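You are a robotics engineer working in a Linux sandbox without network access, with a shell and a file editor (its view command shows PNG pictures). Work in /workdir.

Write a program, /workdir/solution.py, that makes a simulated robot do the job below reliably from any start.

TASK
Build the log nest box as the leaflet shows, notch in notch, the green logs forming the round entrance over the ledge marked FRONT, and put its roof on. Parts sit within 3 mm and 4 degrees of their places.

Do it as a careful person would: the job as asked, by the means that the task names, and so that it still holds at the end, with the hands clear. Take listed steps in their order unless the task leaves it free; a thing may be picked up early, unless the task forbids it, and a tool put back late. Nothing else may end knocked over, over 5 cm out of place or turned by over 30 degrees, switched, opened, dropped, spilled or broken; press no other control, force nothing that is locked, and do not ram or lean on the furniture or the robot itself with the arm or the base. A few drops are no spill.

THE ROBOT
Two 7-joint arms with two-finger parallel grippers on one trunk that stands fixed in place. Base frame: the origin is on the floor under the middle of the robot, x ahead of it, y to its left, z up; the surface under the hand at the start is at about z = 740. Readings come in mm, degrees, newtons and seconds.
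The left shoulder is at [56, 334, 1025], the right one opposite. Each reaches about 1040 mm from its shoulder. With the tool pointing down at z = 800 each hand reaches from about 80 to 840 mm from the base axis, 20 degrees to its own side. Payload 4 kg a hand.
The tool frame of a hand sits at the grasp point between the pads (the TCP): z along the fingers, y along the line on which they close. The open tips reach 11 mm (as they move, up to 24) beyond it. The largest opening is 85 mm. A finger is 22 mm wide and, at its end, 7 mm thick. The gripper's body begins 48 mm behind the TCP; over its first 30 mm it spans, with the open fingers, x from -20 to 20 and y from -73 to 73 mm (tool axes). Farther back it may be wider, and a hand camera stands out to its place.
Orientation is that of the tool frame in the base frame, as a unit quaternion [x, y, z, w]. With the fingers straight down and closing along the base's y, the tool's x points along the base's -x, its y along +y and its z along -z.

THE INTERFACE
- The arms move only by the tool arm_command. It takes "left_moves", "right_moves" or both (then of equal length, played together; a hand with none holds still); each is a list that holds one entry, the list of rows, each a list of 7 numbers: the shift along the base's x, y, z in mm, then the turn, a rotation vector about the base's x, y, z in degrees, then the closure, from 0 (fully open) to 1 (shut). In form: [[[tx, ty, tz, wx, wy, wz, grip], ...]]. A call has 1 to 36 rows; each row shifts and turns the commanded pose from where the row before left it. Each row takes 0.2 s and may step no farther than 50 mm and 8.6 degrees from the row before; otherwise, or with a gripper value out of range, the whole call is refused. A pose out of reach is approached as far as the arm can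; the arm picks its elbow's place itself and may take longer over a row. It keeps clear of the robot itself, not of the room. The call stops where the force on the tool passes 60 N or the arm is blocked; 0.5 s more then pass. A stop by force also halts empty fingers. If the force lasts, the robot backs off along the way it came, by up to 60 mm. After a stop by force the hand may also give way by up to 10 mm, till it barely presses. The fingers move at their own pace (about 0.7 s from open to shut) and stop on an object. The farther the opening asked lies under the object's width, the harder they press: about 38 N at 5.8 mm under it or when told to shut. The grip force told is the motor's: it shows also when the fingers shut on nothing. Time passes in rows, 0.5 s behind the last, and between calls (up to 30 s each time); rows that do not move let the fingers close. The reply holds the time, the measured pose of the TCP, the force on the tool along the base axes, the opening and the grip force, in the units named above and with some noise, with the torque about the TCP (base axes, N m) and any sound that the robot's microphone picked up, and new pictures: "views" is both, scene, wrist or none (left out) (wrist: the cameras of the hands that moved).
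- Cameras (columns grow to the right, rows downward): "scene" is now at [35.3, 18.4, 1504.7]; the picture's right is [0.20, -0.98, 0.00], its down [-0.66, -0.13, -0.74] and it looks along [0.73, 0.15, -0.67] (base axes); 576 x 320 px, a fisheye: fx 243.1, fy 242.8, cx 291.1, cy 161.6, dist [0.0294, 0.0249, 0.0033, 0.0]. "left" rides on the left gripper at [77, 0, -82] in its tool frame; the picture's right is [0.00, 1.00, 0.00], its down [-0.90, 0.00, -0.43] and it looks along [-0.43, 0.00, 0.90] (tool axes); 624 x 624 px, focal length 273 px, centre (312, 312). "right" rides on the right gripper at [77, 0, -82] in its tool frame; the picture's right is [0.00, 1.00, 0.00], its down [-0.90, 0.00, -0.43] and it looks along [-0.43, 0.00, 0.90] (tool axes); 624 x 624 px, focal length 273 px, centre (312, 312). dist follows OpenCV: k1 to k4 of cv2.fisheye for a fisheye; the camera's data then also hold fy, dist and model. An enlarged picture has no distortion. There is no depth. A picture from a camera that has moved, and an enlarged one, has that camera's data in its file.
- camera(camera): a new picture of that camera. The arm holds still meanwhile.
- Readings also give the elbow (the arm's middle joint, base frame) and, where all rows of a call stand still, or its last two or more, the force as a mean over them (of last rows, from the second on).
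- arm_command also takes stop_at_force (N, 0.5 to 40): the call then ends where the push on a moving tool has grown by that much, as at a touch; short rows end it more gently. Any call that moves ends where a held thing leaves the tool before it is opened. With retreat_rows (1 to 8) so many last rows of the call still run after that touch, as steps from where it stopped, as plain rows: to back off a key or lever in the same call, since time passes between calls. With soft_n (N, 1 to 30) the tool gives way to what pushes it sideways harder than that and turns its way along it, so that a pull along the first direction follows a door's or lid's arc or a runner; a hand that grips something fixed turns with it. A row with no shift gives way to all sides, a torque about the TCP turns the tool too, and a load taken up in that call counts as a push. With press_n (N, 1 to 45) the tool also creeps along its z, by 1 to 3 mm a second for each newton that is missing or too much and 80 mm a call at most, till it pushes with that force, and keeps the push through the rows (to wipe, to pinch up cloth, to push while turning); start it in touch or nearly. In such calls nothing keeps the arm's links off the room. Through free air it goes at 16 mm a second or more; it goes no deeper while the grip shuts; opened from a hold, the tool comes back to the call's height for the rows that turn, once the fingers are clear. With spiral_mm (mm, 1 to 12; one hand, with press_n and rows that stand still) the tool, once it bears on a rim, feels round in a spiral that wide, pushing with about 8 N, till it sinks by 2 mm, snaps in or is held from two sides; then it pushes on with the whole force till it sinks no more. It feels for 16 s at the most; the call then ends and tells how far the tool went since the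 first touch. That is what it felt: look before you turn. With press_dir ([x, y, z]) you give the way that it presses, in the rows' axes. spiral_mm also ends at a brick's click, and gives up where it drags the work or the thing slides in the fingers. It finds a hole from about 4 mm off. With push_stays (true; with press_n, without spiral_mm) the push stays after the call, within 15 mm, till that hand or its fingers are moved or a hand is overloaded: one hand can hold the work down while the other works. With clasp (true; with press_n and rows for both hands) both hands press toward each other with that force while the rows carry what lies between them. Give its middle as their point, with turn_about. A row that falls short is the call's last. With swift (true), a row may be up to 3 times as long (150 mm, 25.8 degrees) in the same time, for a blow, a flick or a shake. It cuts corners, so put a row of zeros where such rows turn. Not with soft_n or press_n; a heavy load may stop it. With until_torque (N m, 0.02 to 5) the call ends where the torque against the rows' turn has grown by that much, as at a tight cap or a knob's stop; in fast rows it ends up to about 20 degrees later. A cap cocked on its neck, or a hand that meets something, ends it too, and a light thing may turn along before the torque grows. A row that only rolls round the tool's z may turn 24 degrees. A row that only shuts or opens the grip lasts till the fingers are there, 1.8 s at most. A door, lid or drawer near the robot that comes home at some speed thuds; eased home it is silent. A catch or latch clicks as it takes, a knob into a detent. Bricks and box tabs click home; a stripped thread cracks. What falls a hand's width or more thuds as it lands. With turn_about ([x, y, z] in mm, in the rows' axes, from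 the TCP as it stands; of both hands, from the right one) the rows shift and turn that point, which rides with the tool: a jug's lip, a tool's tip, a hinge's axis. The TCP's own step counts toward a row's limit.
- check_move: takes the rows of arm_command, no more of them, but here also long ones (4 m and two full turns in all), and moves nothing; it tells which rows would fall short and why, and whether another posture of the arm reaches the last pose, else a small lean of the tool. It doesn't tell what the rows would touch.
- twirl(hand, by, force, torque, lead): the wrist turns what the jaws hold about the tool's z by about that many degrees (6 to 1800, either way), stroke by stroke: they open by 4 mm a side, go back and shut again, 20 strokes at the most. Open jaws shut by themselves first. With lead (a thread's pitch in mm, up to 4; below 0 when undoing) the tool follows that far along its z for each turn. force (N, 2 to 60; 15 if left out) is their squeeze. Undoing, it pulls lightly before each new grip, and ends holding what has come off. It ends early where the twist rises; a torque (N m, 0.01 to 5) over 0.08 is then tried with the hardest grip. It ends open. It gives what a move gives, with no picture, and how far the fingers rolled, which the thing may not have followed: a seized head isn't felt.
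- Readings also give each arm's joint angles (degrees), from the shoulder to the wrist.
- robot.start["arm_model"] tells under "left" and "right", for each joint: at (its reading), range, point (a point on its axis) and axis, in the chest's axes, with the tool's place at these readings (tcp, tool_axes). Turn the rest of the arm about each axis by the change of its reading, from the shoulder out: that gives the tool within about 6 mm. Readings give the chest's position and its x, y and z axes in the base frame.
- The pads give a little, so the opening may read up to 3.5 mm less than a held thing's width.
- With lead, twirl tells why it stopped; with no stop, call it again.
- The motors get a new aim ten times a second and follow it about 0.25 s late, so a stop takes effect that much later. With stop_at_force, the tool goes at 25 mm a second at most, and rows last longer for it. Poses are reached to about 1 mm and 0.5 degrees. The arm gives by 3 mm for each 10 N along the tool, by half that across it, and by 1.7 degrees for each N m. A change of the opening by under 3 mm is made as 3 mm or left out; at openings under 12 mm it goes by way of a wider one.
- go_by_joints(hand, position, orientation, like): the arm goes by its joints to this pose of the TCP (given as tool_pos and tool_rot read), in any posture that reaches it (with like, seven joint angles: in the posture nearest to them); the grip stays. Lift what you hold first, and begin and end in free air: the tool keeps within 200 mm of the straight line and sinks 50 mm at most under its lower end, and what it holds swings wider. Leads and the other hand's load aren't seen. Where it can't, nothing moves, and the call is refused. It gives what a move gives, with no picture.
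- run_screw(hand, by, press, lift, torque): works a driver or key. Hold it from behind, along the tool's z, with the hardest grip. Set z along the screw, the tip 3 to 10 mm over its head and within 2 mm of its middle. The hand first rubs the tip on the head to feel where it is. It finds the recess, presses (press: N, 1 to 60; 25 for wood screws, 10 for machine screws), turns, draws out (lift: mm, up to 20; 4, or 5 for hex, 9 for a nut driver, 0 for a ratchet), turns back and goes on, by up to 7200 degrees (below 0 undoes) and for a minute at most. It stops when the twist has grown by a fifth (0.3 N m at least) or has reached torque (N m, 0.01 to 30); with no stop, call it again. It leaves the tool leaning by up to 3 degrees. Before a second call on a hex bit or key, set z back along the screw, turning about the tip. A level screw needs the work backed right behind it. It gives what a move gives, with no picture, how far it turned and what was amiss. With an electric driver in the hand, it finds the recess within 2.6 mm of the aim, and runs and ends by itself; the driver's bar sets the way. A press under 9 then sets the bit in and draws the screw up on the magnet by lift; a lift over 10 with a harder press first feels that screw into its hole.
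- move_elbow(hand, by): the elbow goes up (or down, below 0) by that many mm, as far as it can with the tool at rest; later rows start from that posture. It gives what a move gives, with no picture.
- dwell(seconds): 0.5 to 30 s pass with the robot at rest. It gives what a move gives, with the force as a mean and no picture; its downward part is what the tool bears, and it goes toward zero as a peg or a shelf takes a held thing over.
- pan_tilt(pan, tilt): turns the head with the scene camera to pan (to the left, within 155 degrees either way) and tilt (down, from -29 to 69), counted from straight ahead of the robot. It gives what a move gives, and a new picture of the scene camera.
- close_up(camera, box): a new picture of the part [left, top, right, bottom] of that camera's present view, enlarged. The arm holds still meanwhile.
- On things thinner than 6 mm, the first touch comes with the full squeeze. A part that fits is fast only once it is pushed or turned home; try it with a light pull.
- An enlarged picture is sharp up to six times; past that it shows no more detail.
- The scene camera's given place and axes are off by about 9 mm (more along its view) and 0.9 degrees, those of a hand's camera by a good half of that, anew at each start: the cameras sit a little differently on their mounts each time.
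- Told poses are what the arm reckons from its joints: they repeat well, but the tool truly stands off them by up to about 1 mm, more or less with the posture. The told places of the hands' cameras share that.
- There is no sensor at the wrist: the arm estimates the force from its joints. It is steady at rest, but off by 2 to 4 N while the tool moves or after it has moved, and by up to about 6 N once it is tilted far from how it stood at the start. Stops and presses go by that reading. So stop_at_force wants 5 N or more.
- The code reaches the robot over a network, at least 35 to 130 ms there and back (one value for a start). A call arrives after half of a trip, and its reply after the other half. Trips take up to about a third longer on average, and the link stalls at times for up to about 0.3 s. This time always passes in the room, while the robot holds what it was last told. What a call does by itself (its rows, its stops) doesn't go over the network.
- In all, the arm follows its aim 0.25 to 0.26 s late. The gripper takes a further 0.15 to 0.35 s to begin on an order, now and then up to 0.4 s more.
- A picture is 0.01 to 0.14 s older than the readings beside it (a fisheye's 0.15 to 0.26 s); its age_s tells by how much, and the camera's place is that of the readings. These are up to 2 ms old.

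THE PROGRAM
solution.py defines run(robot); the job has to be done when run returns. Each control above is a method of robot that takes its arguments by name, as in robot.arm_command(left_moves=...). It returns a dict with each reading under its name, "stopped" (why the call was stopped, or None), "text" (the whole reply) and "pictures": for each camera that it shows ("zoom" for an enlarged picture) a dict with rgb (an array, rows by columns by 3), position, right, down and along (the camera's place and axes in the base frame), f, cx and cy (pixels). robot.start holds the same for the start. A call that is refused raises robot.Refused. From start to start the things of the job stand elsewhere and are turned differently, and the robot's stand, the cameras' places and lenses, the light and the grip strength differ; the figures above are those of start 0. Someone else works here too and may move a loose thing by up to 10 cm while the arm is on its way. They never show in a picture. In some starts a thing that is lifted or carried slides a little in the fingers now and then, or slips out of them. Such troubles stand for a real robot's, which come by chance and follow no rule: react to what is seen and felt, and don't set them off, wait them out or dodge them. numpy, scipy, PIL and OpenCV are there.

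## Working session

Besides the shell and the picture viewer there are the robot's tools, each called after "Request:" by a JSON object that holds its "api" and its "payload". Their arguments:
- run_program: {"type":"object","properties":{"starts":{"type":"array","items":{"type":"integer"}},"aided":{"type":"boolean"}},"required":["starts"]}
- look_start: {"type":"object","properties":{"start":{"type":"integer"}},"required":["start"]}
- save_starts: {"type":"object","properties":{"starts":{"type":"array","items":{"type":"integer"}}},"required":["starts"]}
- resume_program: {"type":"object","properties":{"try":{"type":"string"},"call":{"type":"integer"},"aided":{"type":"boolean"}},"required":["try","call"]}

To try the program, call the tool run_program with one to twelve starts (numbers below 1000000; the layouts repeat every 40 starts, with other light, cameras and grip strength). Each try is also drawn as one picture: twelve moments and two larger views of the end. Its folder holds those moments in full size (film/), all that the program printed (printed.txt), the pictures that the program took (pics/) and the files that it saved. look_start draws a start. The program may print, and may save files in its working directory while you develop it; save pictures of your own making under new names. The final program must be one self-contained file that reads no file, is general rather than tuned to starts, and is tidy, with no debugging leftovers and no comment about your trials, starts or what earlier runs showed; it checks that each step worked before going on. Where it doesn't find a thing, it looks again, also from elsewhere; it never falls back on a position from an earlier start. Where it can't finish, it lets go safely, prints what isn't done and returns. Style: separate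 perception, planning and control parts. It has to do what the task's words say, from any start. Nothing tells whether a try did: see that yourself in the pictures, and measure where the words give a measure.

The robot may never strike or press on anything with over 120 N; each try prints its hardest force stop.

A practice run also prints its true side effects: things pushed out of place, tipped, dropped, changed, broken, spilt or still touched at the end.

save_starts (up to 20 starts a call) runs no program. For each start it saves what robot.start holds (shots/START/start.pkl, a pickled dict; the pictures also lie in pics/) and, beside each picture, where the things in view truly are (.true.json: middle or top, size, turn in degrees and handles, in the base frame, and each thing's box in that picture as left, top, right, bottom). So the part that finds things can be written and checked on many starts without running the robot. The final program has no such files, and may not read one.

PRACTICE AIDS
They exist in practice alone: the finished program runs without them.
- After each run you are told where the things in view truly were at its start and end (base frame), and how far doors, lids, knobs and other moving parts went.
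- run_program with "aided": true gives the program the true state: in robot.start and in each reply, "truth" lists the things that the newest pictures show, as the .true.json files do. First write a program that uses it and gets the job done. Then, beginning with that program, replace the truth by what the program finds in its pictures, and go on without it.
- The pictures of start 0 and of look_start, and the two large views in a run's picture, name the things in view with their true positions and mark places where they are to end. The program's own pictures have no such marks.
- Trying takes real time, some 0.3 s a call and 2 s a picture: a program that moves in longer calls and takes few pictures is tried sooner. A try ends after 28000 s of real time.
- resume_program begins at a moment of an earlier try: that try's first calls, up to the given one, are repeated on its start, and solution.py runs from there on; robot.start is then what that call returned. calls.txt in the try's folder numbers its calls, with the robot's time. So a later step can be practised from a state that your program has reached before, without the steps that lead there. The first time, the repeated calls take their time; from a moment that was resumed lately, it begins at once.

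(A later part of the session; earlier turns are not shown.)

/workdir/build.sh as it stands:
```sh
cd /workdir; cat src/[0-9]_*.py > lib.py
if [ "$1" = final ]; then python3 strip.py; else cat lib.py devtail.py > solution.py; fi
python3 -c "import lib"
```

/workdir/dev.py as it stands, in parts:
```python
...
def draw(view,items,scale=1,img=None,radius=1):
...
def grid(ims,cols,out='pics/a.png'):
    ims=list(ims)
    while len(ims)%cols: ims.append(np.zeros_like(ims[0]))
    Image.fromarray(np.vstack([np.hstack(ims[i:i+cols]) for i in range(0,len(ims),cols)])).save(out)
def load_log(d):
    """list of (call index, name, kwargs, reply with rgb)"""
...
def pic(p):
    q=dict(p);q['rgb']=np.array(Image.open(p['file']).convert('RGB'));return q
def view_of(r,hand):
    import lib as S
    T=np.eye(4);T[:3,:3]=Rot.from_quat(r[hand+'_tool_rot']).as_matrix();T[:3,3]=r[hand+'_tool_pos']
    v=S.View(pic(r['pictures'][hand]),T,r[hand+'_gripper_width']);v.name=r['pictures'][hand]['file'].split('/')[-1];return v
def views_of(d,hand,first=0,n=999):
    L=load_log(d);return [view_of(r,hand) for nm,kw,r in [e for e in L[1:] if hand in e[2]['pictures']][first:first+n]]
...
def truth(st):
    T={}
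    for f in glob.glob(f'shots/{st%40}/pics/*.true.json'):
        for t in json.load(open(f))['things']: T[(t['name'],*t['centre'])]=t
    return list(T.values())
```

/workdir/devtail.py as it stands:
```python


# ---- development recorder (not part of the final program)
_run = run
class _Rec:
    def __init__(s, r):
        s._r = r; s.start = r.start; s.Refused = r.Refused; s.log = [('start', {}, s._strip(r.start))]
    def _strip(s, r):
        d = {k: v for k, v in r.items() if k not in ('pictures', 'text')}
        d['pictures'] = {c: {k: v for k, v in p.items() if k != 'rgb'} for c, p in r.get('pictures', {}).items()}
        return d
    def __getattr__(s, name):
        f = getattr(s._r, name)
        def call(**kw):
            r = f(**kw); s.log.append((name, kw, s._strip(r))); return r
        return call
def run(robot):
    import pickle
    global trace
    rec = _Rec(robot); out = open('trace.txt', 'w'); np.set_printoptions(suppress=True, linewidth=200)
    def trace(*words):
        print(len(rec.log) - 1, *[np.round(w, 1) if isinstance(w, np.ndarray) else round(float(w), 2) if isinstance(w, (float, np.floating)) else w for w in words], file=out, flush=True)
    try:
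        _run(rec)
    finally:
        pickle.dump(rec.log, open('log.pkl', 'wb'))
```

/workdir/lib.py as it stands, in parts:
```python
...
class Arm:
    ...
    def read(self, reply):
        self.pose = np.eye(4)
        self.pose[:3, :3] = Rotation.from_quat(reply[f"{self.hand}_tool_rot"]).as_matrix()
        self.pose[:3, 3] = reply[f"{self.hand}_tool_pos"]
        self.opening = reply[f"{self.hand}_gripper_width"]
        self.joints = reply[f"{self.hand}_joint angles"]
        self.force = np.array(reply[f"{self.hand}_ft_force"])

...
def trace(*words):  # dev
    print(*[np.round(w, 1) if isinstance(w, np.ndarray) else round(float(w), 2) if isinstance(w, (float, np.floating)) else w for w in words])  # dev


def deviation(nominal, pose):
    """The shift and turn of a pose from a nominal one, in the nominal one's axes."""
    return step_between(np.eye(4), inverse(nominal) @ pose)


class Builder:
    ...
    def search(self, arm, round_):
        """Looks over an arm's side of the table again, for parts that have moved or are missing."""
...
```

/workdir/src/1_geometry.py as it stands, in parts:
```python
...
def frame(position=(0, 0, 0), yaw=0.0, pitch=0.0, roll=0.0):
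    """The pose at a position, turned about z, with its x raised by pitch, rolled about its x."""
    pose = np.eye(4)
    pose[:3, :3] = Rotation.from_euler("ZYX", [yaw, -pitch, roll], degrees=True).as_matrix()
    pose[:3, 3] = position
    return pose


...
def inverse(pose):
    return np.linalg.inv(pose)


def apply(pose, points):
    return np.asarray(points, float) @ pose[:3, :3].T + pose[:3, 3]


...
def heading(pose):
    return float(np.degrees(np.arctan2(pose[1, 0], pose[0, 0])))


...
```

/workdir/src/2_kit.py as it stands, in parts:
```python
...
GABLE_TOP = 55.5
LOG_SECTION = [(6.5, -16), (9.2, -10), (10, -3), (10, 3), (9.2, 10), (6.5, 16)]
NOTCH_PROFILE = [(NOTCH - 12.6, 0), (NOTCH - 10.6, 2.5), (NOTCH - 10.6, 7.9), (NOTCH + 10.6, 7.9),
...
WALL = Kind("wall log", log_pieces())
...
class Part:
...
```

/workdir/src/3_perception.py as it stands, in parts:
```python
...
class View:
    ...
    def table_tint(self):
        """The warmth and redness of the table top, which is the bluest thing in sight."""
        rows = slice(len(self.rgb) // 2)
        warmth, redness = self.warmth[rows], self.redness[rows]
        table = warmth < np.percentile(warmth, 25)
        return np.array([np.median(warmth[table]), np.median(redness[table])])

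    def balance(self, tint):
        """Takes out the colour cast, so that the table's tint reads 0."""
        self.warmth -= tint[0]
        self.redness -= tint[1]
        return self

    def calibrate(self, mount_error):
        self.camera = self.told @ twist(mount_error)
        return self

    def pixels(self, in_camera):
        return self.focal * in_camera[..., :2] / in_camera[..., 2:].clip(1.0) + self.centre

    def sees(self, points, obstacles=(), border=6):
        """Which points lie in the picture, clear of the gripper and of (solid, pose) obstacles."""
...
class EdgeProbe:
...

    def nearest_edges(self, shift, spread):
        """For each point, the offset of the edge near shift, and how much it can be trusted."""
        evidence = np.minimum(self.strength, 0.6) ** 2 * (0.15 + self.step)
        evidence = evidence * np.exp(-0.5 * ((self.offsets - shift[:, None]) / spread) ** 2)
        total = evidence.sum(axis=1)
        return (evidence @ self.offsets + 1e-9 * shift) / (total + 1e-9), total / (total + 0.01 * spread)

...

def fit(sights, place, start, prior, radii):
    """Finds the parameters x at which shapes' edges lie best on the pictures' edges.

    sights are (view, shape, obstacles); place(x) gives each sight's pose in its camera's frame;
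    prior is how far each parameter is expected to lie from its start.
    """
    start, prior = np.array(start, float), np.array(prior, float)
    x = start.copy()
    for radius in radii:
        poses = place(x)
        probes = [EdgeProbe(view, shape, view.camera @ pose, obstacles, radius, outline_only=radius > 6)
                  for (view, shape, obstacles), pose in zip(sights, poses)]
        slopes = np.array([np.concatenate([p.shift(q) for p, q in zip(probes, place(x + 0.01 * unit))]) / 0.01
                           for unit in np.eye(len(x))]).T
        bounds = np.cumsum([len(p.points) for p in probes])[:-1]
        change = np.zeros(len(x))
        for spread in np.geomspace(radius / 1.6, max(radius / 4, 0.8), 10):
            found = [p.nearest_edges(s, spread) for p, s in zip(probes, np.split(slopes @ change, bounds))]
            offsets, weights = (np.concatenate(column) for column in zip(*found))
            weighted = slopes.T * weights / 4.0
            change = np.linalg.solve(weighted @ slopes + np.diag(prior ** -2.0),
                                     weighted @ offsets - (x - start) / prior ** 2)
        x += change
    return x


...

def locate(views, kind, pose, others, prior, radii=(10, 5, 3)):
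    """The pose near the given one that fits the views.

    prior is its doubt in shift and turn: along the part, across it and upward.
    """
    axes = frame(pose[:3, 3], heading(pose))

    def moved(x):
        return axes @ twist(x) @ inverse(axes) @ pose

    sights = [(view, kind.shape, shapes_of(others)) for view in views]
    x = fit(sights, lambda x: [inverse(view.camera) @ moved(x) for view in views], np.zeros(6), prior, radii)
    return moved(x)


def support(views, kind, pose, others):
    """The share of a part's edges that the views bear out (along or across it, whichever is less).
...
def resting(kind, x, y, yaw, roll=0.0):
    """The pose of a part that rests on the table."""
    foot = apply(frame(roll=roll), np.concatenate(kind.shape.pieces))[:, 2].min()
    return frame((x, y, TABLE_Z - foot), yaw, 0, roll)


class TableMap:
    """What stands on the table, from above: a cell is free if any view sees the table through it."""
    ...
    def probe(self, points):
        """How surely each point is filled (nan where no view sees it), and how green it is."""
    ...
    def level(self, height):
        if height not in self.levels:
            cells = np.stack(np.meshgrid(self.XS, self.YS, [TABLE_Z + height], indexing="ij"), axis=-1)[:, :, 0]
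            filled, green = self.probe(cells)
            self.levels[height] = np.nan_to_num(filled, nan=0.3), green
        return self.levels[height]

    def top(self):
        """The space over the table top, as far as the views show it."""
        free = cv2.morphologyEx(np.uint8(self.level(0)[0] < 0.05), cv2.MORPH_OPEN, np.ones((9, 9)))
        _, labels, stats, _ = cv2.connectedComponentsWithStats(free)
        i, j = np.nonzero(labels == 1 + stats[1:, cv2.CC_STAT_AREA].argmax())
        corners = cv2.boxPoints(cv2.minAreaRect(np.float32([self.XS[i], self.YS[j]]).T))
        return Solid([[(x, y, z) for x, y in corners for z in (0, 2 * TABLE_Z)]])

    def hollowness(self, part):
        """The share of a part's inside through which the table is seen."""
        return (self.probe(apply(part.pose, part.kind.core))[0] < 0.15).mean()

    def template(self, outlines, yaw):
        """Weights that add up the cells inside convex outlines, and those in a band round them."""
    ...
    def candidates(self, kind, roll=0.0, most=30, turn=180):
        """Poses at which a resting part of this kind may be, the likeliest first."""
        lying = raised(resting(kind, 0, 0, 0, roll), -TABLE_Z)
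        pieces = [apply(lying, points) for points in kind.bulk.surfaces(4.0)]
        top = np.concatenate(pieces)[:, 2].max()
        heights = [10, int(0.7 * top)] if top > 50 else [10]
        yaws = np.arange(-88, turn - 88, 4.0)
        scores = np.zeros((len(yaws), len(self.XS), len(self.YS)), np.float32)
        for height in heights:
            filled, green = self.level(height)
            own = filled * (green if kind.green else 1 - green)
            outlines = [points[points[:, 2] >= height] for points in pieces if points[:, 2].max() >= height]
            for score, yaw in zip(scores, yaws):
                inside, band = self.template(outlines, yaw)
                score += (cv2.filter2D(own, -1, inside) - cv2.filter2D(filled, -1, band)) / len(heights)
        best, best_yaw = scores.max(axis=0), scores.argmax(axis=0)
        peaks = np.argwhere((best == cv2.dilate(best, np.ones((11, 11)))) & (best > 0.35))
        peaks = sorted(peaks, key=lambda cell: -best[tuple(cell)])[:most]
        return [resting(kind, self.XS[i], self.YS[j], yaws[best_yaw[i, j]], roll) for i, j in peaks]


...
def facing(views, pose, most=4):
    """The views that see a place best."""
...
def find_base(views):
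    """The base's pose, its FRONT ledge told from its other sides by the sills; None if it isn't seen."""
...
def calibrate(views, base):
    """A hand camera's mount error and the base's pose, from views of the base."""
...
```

```bash
cd /workdir
python3 - <<'E'
import re,glob,numpy as np
np.set_printoptions(suppress=True,linewidth=200,precision=1)
for f in sorted(glob.glob('runs/009_*/trace.txt')):
    out=[]
    for l in open(f):
        m=re.search(r'^(\d+) .*in hand \[(.*?)\] (\S+)',l)
        if m:
            v=np.array(m[2].split(),float);out.append('%s:%.1f,%.1f,%.1f'%(m[1],v[0],v[2],v[4])+('!' if float(m[3])<.6 else ''))
    print(f[9:16],' '.join(out))
E
cat > t10.py <<'E'
from dev import *; import lib as S, sys
ims=[]
for st,i in ((0,63),(41,40),(43,143),(48,140)):
    L=load_log(f'runs/009_start{st}');r=L[i][2];h=list(r['pictures'])[0];ims.append(pic(r['pictures'][h])['rgb'][:480,152:472])
grid(ims,4)
E
python3 t10.py
```

```text
start0/ 30:-0.5,1.1,0.5 40:-0.4,0.4,0.5 54:-0.5,0.1,-0.9 63:-0.5,3.7,1.1
start41 30:-0.2,1.2,0.6 40:-1.9,3.6,-0.2
start42 30:0.2,-0.9,-0.5 39:-0.3,1.3,-0.5 48:-0.9,1.9,-0.1 64:-0.7,1.6,0.7 73:-0.4,-1.4,-1.5 94:-0.9,1.7,-0.4 103:-0.4,1.3,0.0 112:-0.6,2.3,1.2 121:-0.6,-1.0,-0.8 131:0.4,-0.6,-0.2 141:-0.1,1.0,-0.2 150:-0.5,1.5,1.0 159:-0.1,1.6,1.2 168:1.7,-0.2,-3.3 177:-0.4,0.6,-0.1 186:-1.0,1.3,0.4 195:-0.5,-1.0,-0.5 205:0.2,-0.1,-0.3 214:0.2,-1.3,-0.3
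start43 29:-0.9,-1.4,-0.2 70:-0.7,1.6,-0.8 79:-0.2,-0.1,-1.2 88:-0.5,0.7,0.6 97:0.1,-1.0,-0.9 106:-0.1,0.7,-2.1 115:-0.1,1.1,-1.5 125:-0.4,0.7,-0.2 134:0.4,-0.3,1.2 143:4.0,6.7,-5.9!
start45 53:-1.0,-0.6,0.3 63:-0.4,-0.3,-0.1 72:-1.6,2.8,2.1 82:-0.2,1.3,-0.8 91:-1.7,1.4,1.1 101:-0.3,-0.2,-0.5 110:-0.3,2.3,1.6 120:0.4,-0.2,-0.4 191:-2.2,2.3,1.4 205:-1.6,-1.0,0.4! 214:0.2,2.0,2.0 223:-1.0,1.3,1.2
start46 29:-1.5,1.9,0.4 39:-0.0,2.4,0.1 48:-0.0,-0.4,-1.2 58:-0.0,0.9,-2.3 68:-0.4,1.4,0.4 77:-0.2,2.1,-0.3 86:-0.4,0.5,-0.7 95:0.0,0.1,-1.9 105:-1.6,3.4,1.3
start47 29:0.1,2.1,0.6 39:0.2,-1.0,-1.4 48:-0.2,-1.0,-0.4 58:-0.3,0.4,-1.9 67:0.0,-0.9,-0.2 76:-0.2,2.7,0.8 88:-0.7,1.4,0.7 97:0.2,-1.2,-0.8
start48 29:-1.2,1.5,0.8 51:0.2,0.0,0.5 60:-0.2,-1.2,-0.9 69:-0.6,0.3,-0.6 79:-1.3,0.9,0.7 93:0.0,2.7,2.0 102:0.7,-0.8,-1.2 111:-0.5,0.1,0.3 121:-1.6,2.0,1.1 130:-0.2,-0.9,-0.8 140:-0.6,3.2,1.7
```

View /workdir/pics/a.png

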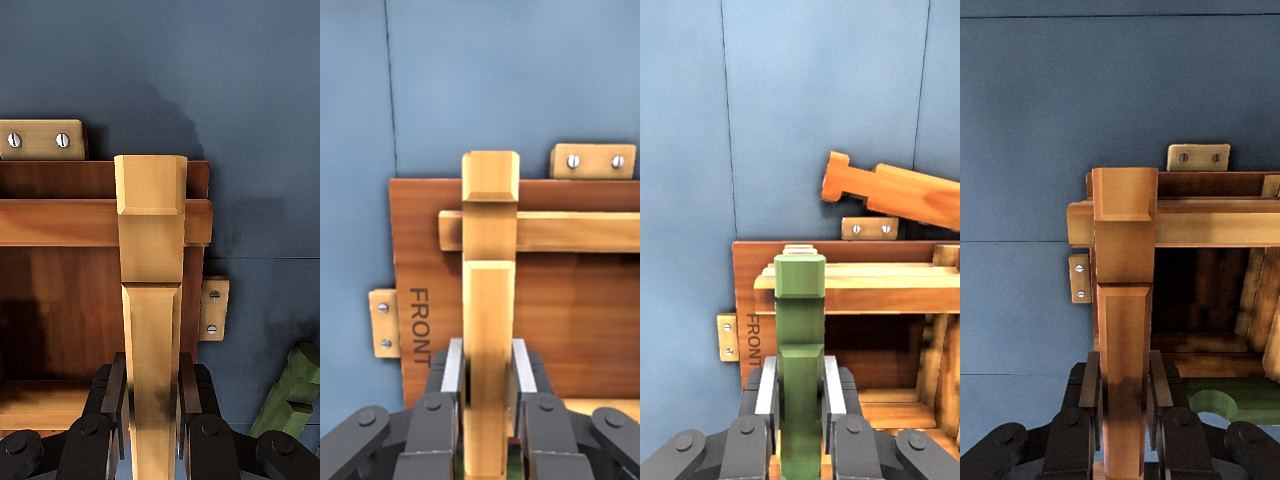

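```bash
cd /workdir; cat > t11.py <<'E'
from dev import *; import lib as S, sys
for d in sorted(glob.glob(sys.argv[1])):
    L=pickle.load(open(d+'/log.pkl','rb'))
    for i,(n,kw,r) in enumerate(L):
        if r.get('stopped') and 'left the tool' in r['stopped']:
            h='left' if 'left_moves' in kw else 'right'
            print(d[5:],i,[(round(L[j][2]['time_s'],1),np.round(L[j][2][h+'_tool_pos']).tolist(),L[j][2][h+'_gripper_width']) for j in (i-2,i-1,i)],len(kw[h+'_moves'][0]),r['stopped'][:60],{k:v for k,v in r.items() if 'sound' in k})
E
python3 t11.py 'runs/009*'; cat > t12.py <<'E'
from dev import *; import lib as S, time,sys
d=sys.argv[1];V=[]
for hand in ('left','right'):
    W=views_of(d,hand,0,10);tint=np.median([v.table_tint() for v in W[:5]],axis=0)
    for v in W: v.balance(tint)
    b=S.find_base(W[:5]);m,b=S.calibrate(W[5:]+S.facing(W[:5],b,2),b);V+=[v.calibrate(m) for v in W];print(tint,m)
M=S.TableMap(V);base=S.Part(S.BASE,b);top=M.top();print(top.low,top.high)
for pose in M.candidates(S.ROOF):
    views=S.facing(V,pose,3);p=S.locate(views,S.ROOF,pose,[base],S.ON_TABLE,(8,5,3))
    print(pose[:2,3],S.heading(pose),M.hollowness(S.Part(S.ROOF,pose)),p[:2,3],S.heading(p),S.support(views,S.ROOF,p,[base]),M.hollowness(S.Part(S.ROOF,p)))
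ims=[]
for h in (10,61):
    f,g=M.level(h);ims.append((np.dstack([f*(1-g),f,f*(1-g)])*255).astype(np.uint8)[::-1,::-1])
ims.append(cv2.resize(V[11].rgb.astype(np.uint8)[:400],(348,224)))
Image.fromarray(np.hstack(ims)).save('pics/a.png')
E
python3 t12.py runs/009_start45
```

```text
009_start42 82 [(202.9, [591.0, 315.0, 772.0], 20.1), (204.1, [591.0, 315.0, 777.0], 20.1), (206.2, [624.0, 185.0, 845.0], 0.0)] 15 stopped in row 8 (left hand): the held thing left the tool;  {}
009_start43 39 [(109.2, [769.0, 145.0, 773.0], 20.0), (110.3, [769.0, 146.0, 778.0], 20.0), (111.8, [741.0, 111.0, 834.0], 0.0)] 14 stopped in row 5 (left hand): the held thing left the tool;  {}
009_start45 129 [(327.0, [778.0, 149.0, 772.0], 20.0), (328.4, [778.0, 148.0, 778.0], 20.0), (330.1, [763.0, 121.0, 840.0], 0.0)] 18 stopped in row 5 (right hand): the held thing left the tool; {}
009_start45 160 [(406.4, [754.0, 146.0, 772.0], 20.0), (407.6, [754.0, 146.0, 776.0], 20.0), (409.5, [754.0, 90.0, 860.0], 0.0)] 16 stopped in row 6 (right hand): the held thing left the tool; {}
009_start48 39 [(112.5, [540.0, 126.0, 773.0], 20.0), (113.7, [539.0, 126.0, 777.0], 20.0), (115.3, [556.0, 96.0, 819.0], 0.0)] 16 stopped in row 5 (left hand): the held thing left the tool;  {}
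[-0.27 -0.2 ] [ 3.27  0.98  1.37 -0.23  0.29  0.02]
[-0.24 -0.17] [  1.71  -1.38 -12.4    0.13   0.16  -0.18]
[ 459. -696.    0.] [1029.  597. 1480.]
[ 807. -369.] 88.0 0.2073608617594255 [ 799.71 -373.36] 88.9367979360361 0.25602907 0.2324955116696589
[ 804. -411.] -4.0 0.3985637342908438 [ 801.95 -407.7 ] -3.4382449983632393 0.21105175 0.37073608617594256
[ 807. -312.] 4.0 0.3734290843806104 [ 806.21 -310.26] -0.8803272458913617 0.21063073 0.4021543985637343
```

View /workdir/pics/a.png

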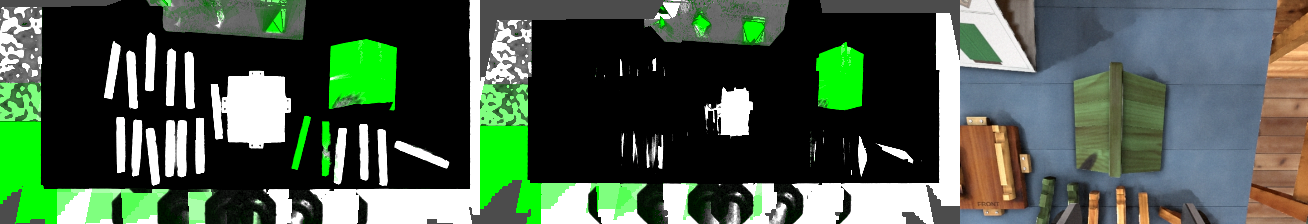

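```bash
cd /workdir; python3 - <<'E'
s=open('src/3_perception.py').read()
a=s.index("        heights = [10, int(0.7 * top)]");b=s.index("        best, best_yaw")
s=s[:a]+'''        yaws = np.arange(-88, turn - 88, 4.0)
        scores = np.zeros((len(yaws), len(self.XS), len(self.YS)), np.float32)
        for height in [10, int(0.7 * top)] if top > 50 else [10]:
            filled, green = self.level(height)
            own = filled * (green if kind.green else 1 - green)
            outlines = [points[points[:, 2] >= height] for points in pieces if points[:, 2].max() >= height]
            for score, yaw in zip(scores, yaws):
                inside, band = self.template(outlines, yaw)
                score += cv2.filter2D(own, -1, inside) - (cv2.filter2D(filled, -1, band) if height == 10 else 1)
'''+s[b:]
open('src/3_perception.py','w').write(s)
E
sh build.sh; python3 t12.py runs/009_start45 | tail -3
cat > hov.py <<'E'
# collects hover views with the expected in-hand pose from runs
from dev import *; import lib as S, re,sys
def P(r,h):
    T=np.eye(4);T[:3,:3]=Rot.from_quat(r[h+'_tool_rot']).as_matrix();T[:3,3]=r[h+'_tool_pos'];return T
def cal(d):
    import os
    if os.path.exists(d+'/cal.pkl'): return pickle.load(open(d+'/cal.pkl','rb'))
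    o={}
    for hand in ('left','right'):
        W=views_of(d,hand,0,10);tint=np.median([v.table_tint() for v in W[:5]],axis=0)
        for v in W: v.balance(tint)
        b=S.find_base(W[:5]);m,b=S.calibrate(W[5:]+S.facing(W[:5],b,2),b);o[hand]=(tint,m,b)
    pickle.dump(o,open(d+'/cal.pkl','wb'));return o
def hovers(d):
    L=load_log(d);C=cal(d);out=[];lines=open(d+'/trace.txt').read().split('\n')
    for l in lines:
        m=re.match(r'(\d+) (step.*|relay) (left|right) \[(.*?)\] \[(.*?)\]',l)
        if m: name,h,xy,ang=m[2],m[3],np.array(m[4].split(),float),np.array(m[5].split(),float);looks=[]
        if '  look' in l: looks.append(int(l.split()[0]))
        if '  grip' in l: g=int(l.split()[0])
        if '  hover' in l and name!='relay':
            i=int(l.split()[0]);kind=S.ROOF if 'roof' in name else S.GABLE if 'gable' in name else S.HOLE_UP if 'hole up' in name else S.HOLE_DOWN if 'hole down' in name else S.WALL
            mk=lambda j:view_of(L[j][2],h).balance(C[h][0]).calibrate(C[h][1])
            p=S.resting(kind,*xy,ang[0])
            for j in looks[-2:]: p=S.locate([mk(j)],kind,p,[],S.ON_TABLE)
            out.append((d[9:]+':%d'%i,kind,mk(i),P(L[i][2],h)@S.inverse(P(L[g][2],h))@p))
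    return out
E
cat > t10.py <<'E'
from hov import *
ims=[]
for st,i in ((0,63),(41,40),(43,143),(48,140)):
    for n,kind,v,p in hovers(f'runs/009_start{st}'):
        if n.endswith(':%d'%i):
            im=draw(v,[(kind.shape,p,[])],scale=2,radius=1.2);c=int(v.pixels(S.apply(S.inverse(v.camera)@p,[(82,0,16),(-82,0,16)]))[:,1].min()*2)
            ims.append(im[c-30:c+520,624-130:624+130])
grid(ims,4)
E
python3 t10.py
```

```text
[ 459. -696.    0.] [1029.  597. 1480.]
[ 810. -369.] 0.0 0.06283662477558348 [ 795.65 -370.32] -1.8649260731793968 0.8054527 0.0017953321364452424
[561. 690.] -88.0 0.0 [565.06 685.23] -90.14572332290497 0.22357604 0.0017953321364452424
```

View /workdir/pics/a.png

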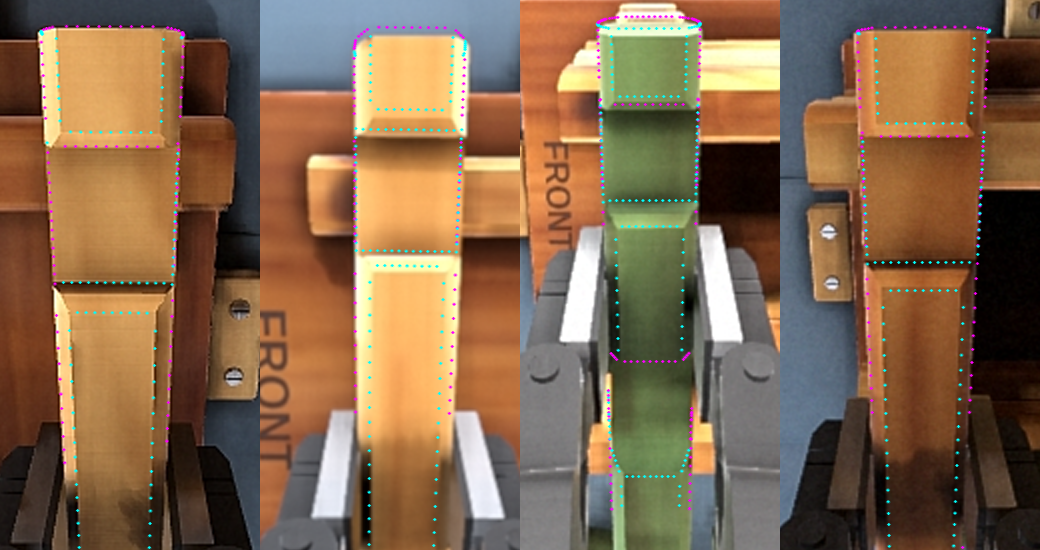

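```bash
cd /workdir; cat > t10.py <<'E'
from hov import *
# end-on views of loose logs in calibration pictures, rectified onto the end plane
ims=[]
for st in (42,45,47,0):
    d=f'runs/009_start{st}';C=cal(d);L=load_log(d);cands=[]
    T=[t for t in truth(st) if t['name']=='wall log']
    for i,(n,kw,r) in enumerate(L[:60]):
        for h in r['pictures']:
            if i==0: continue
            v=view_of(r,h).balance(C[h][0]).calibrate(C[h][1])
            for t in T:
                if i>26 and t['centre'][1]<330: continue
                for yaw in (0,180):
                    p=S.frame(t['centre'],t['yaw']+yaw);e=S.apply(p,[(83,0,0)])
                    s=v.camera[:3,3]-e[0];dist=np.linalg.norm(s)
                    if v.sees(e,[(S.WALL.shape,S.frame(u['centre'],u['yaw'])) for u in T if u is not t],border=40)[0]: cands.append((s@p[:3,0]/dist**2,v,p))
    cands.sort(key=lambda c:-c[0])
    for sc,v,p in cands[:2]:
        p=S.locate([v],S.WALL,p,[],S.ON_TABLE)
        g=np.stack(np.meshgrid([82.5],np.arange(-15,15,.125),np.arange(21,-21,-.125),indexing='ij'),-1)[0].transpose(1,0,2)
        px=v.pixels(S.apply(S.inverse(v.camera)@p,g)).astype(np.float32)
        im=cv2.remap(v.rgb,px,None,cv2.INTER_CUBIC).clip(0,255).astype(np.uint8)
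        for y,z in S.LOG_SECTION:
            for s in (-1,1): cv2.circle(im,(int((15+s*y)*8),int((21-z)*8)),2,(255,0,255),-1)
        ims.append(im)
grid(ims,4)
E
python3 t10.py
```

```text
(no output)
```

View /workdir/pics/a.png

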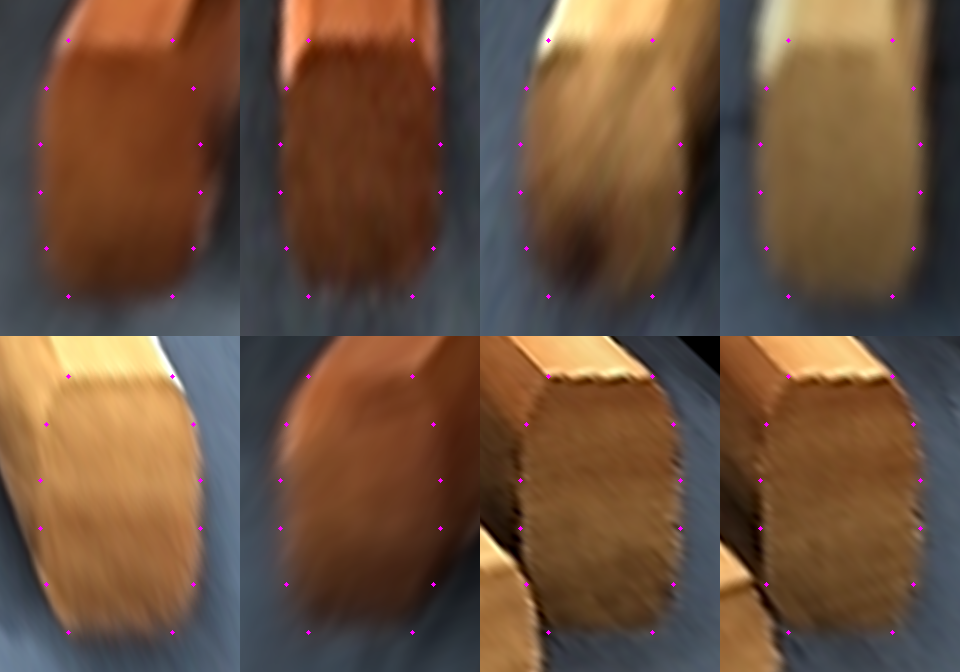

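```bash
cd /workdir; python3 - <<'E'
s=open('src/2_kit.py').read()
s=s.replace("LOG_SECTION = [(6.5, -16), (9.2, -10), (10, -3), (10, 3), (9.2, 10), (6.5, 16)]","LOG_SECTION = [(7.2, -16), (9.1, -12), (10, -7), (10, 7), (9.1, 12), (7.2, 16)]")
open('src/2_kit.py','w').write(s)
s=open('src/3_perception.py').read()
s=s.replace('''    def nearest_edges(self, shift, spread):
        """For each point, the offset of the edge near shift, and how much it can be trusted."""
        evidence = np.minimum(self.strength, 0.6) ** 2 * (0.15 + self.step)
''','''    def nearest_edges(self, shift, spread, against_table):
        """For each point, the offset of the edge near shift, and how much it can be trusted."""
        if against_table:
            evidence = np.minimum(self.strength, 0.6) ** 2 * (0.15 + self.step)
        else:
            evidence = np.minimum(self.strength, 0.25) ** 2 * (0.05 + self.inside)
''')
s=s.replace("def fit(sights, place, start, prior, radii):","def fit(sights, place, start, prior, radii, against_table=True):")
s=s.replace("found = [p.nearest_edges(s, spread) for p, s in zip(probes, np.split(slopes @ change, bounds))]","found = [probe.nearest_edges(shift, spread, against_table)\n                     for probe, shift in zip(probes, np.split(slopes @ change, bounds))]")
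s=s.replace("def locate(views, kind, pose, others, prior, radii=(10, 5, 3)):","def locate(views, kind, pose, others, prior, radii=(10, 5, 3), against_table=True):")
s=s.replace("    x = fit(sights, lambda x: [inverse(view.camera) @ moved(x) for view in views], np.zeros(6), prior, radii)\n    return moved(x)","    return moved(fit(sights, lambda x: [inverse(view.camera) @ moved(x) for view in views], np.zeros(6),\n                     prior, radii, against_table))")
open('src/3_perception.py','w').write(s)
E
sh build.sh; cat > t13.py <<'E'
from hov import *
import time
H=[h for d in sorted(glob.glob('runs/009*')) for h in hovers(d)]
pickle.dump([(n,k.name,p) for n,k,v,p in H],open('h.pkl','wb'))
A=[]
for n,k,v,p in H:
    row=[]
    for prior,radii,at in (((.7,.5,.7,.3,.7,.3),(4,3),False),(S.IN_HAND,(6,4,3),False),(S.IN_HAND,(14,8,4,3),False)):
        q=S.locate([v],k,p,[],prior,radii,at);e=S.deviation(p,q);row+=[e[0],e[2],e[4],S.support([v],k,q,[]) or 0]
    A.append(row)
    if row[3]<.6 or np.abs(row[8:11]).max()>2.5: print(n,k.name,np.round(row,2))
A=np.array(A);print(len(A));print(A.mean(0));print(A.std(0));print(np.percentile(A[:,3],[0,5,25,50]))
E
python3 t13.py
```

```text
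start0:30 wall log [-0.05 -0.93  0.16  0.68  0.45 -3.65 -1.52  0.81  0.55 -3.77 -1.61  0.79]
start0:40 wall log [-0.18 -0.78  0.51  0.65 -0.11 -1.75  0.08  0.63  0.16 -2.71 -0.47  0.64]
start41:30 wall log [ 0.22 -0.85  0.37  0.67  0.72 -3.19 -0.8   0.74  0.74 -3.3  -0.89  0.75]
start42:64 wall log [-0.13 -0.87  0.19  0.81  0.29 -2.95 -1.01  0.87  0.4  -3.18 -0.98  0.88]
start42:112 wall log [-0.06 -0.47  0.46  0.76  0.15 -1.69 -0.05  0.77  0.54 -3.2  -0.9   0.83]
start42:150 wall log [ 0.01 -0.96  0.34  0.65 -0.01  2.87  4.49  0.61  0.59 -3.82 -1.23  0.72]
start42:177 wall log [-0.24 -1.    0.23  0.68  0.01 -3.05 -1.27  0.75 -0.01 -2.86 -1.11  0.76]
start42:186 wall log [-0.4  -1.    0.17  0.59  1.29 -3.85  0.88  0.72  0.17 -3.68 -1.31  0.66]
start43:88 wall log [-0.16 -0.86  0.48  0.81  0.37 -3.95 -1.23  0.77  0.42 -4.16 -1.41  0.78]
start43:106 wall log [ 0.11 -0.82  0.57  0.71  0.33 -2.74 -0.32  0.78  0.33 -2.74 -0.32  0.78]
start45:63 wall log [-0.15 -1.58  0.57  0.65 -0.06 -2.58  0.29  0.74 -0.06 -2.58  0.29  0.74]
start45:72 wall log [-0.8  -0.9   0.55  0.69 -0.57 -2.4  -0.1   0.73 -0.51 -2.55 -0.23  0.74]
start45:101 wall log [ 0.01 -1.01  0.89  0.72  0.2  -2.45  0.45  0.74  0.29 -3.02  0.02  0.74]
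start45:110 wall log [ 0.29 -0.19  0.73  0.73 -0.09  2.27  2.69  0.76 -0.07  2.12  2.63  0.76]
start45:120 wall log [ 0.28 -0.26  0.8   0.75  0.56 -3.18 -0.    0.79  0.56 -3.19 -0.01  0.79]
start45:191 wall log [-0.92 -0.98  0.59  0.7  -1.38  0.93  1.97  0.71 -0.06 -3.61 -0.42  0.71]
start45:205 green log, hole up [-0.68 -2.46  0.49  0.78 -0.66 -2.9   0.26  0.76 -0.66 -2.98  0.19  0.76]
start45:214 wall log [ 0.63 -0.73  0.83  0.66  1.02 -2.41  0.42  0.75  1.19 -3.2  -0.06  0.74]
start45:223 wall log [ 0.02 -1.02  0.97  0.73  0.14  1.56  4.33  0.56  1.34 -4.8   0.4   0.72]
start46:105 wall log [-0.42 -0.06  0.15  0.77 -1.04  4.63  3.71  0.8  -1.07  4.08  3.17  0.8 ]
start47:39 wall log [ 0.43 -1.37 -0.04  0.77  0.47 -1.72 -0.12  0.78  1.19 -4.67 -1.97  0.79]
start47:76 wall log [ 1.1  -0.01  0.16  0.82  2.52 -3.33 -1.03  0.85  2.77 -4.   -1.43  0.86]
start48:51 wall log [ 0.52 -2.16 -0.03  0.75  0.51 -2.59  0.06  0.78  0.51 -2.59  0.06  0.78]
start48:79 wall log [-0.72 -0.45  0.72  0.75 -0.53  1.49  3.17  0.77 -0.51  1.35  3.09  0.77]
start48:93 wall log [ 0.31 -1.46  0.54  0.77  0.38 -2.19  0.14  0.81 -0.45  1.31  3.74  0.74]
74
[-0.1  -0.87  0.25  0.74 -0.02 -1.12  0.42  0.76  0.05 -1.55  0.14  0.76]
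[0.44 0.52 0.35 0.06 0.61 1.62 1.25 0.06 0.62 1.6  1.09 0.05]
[0.59 0.65 0.7  0.74]
```

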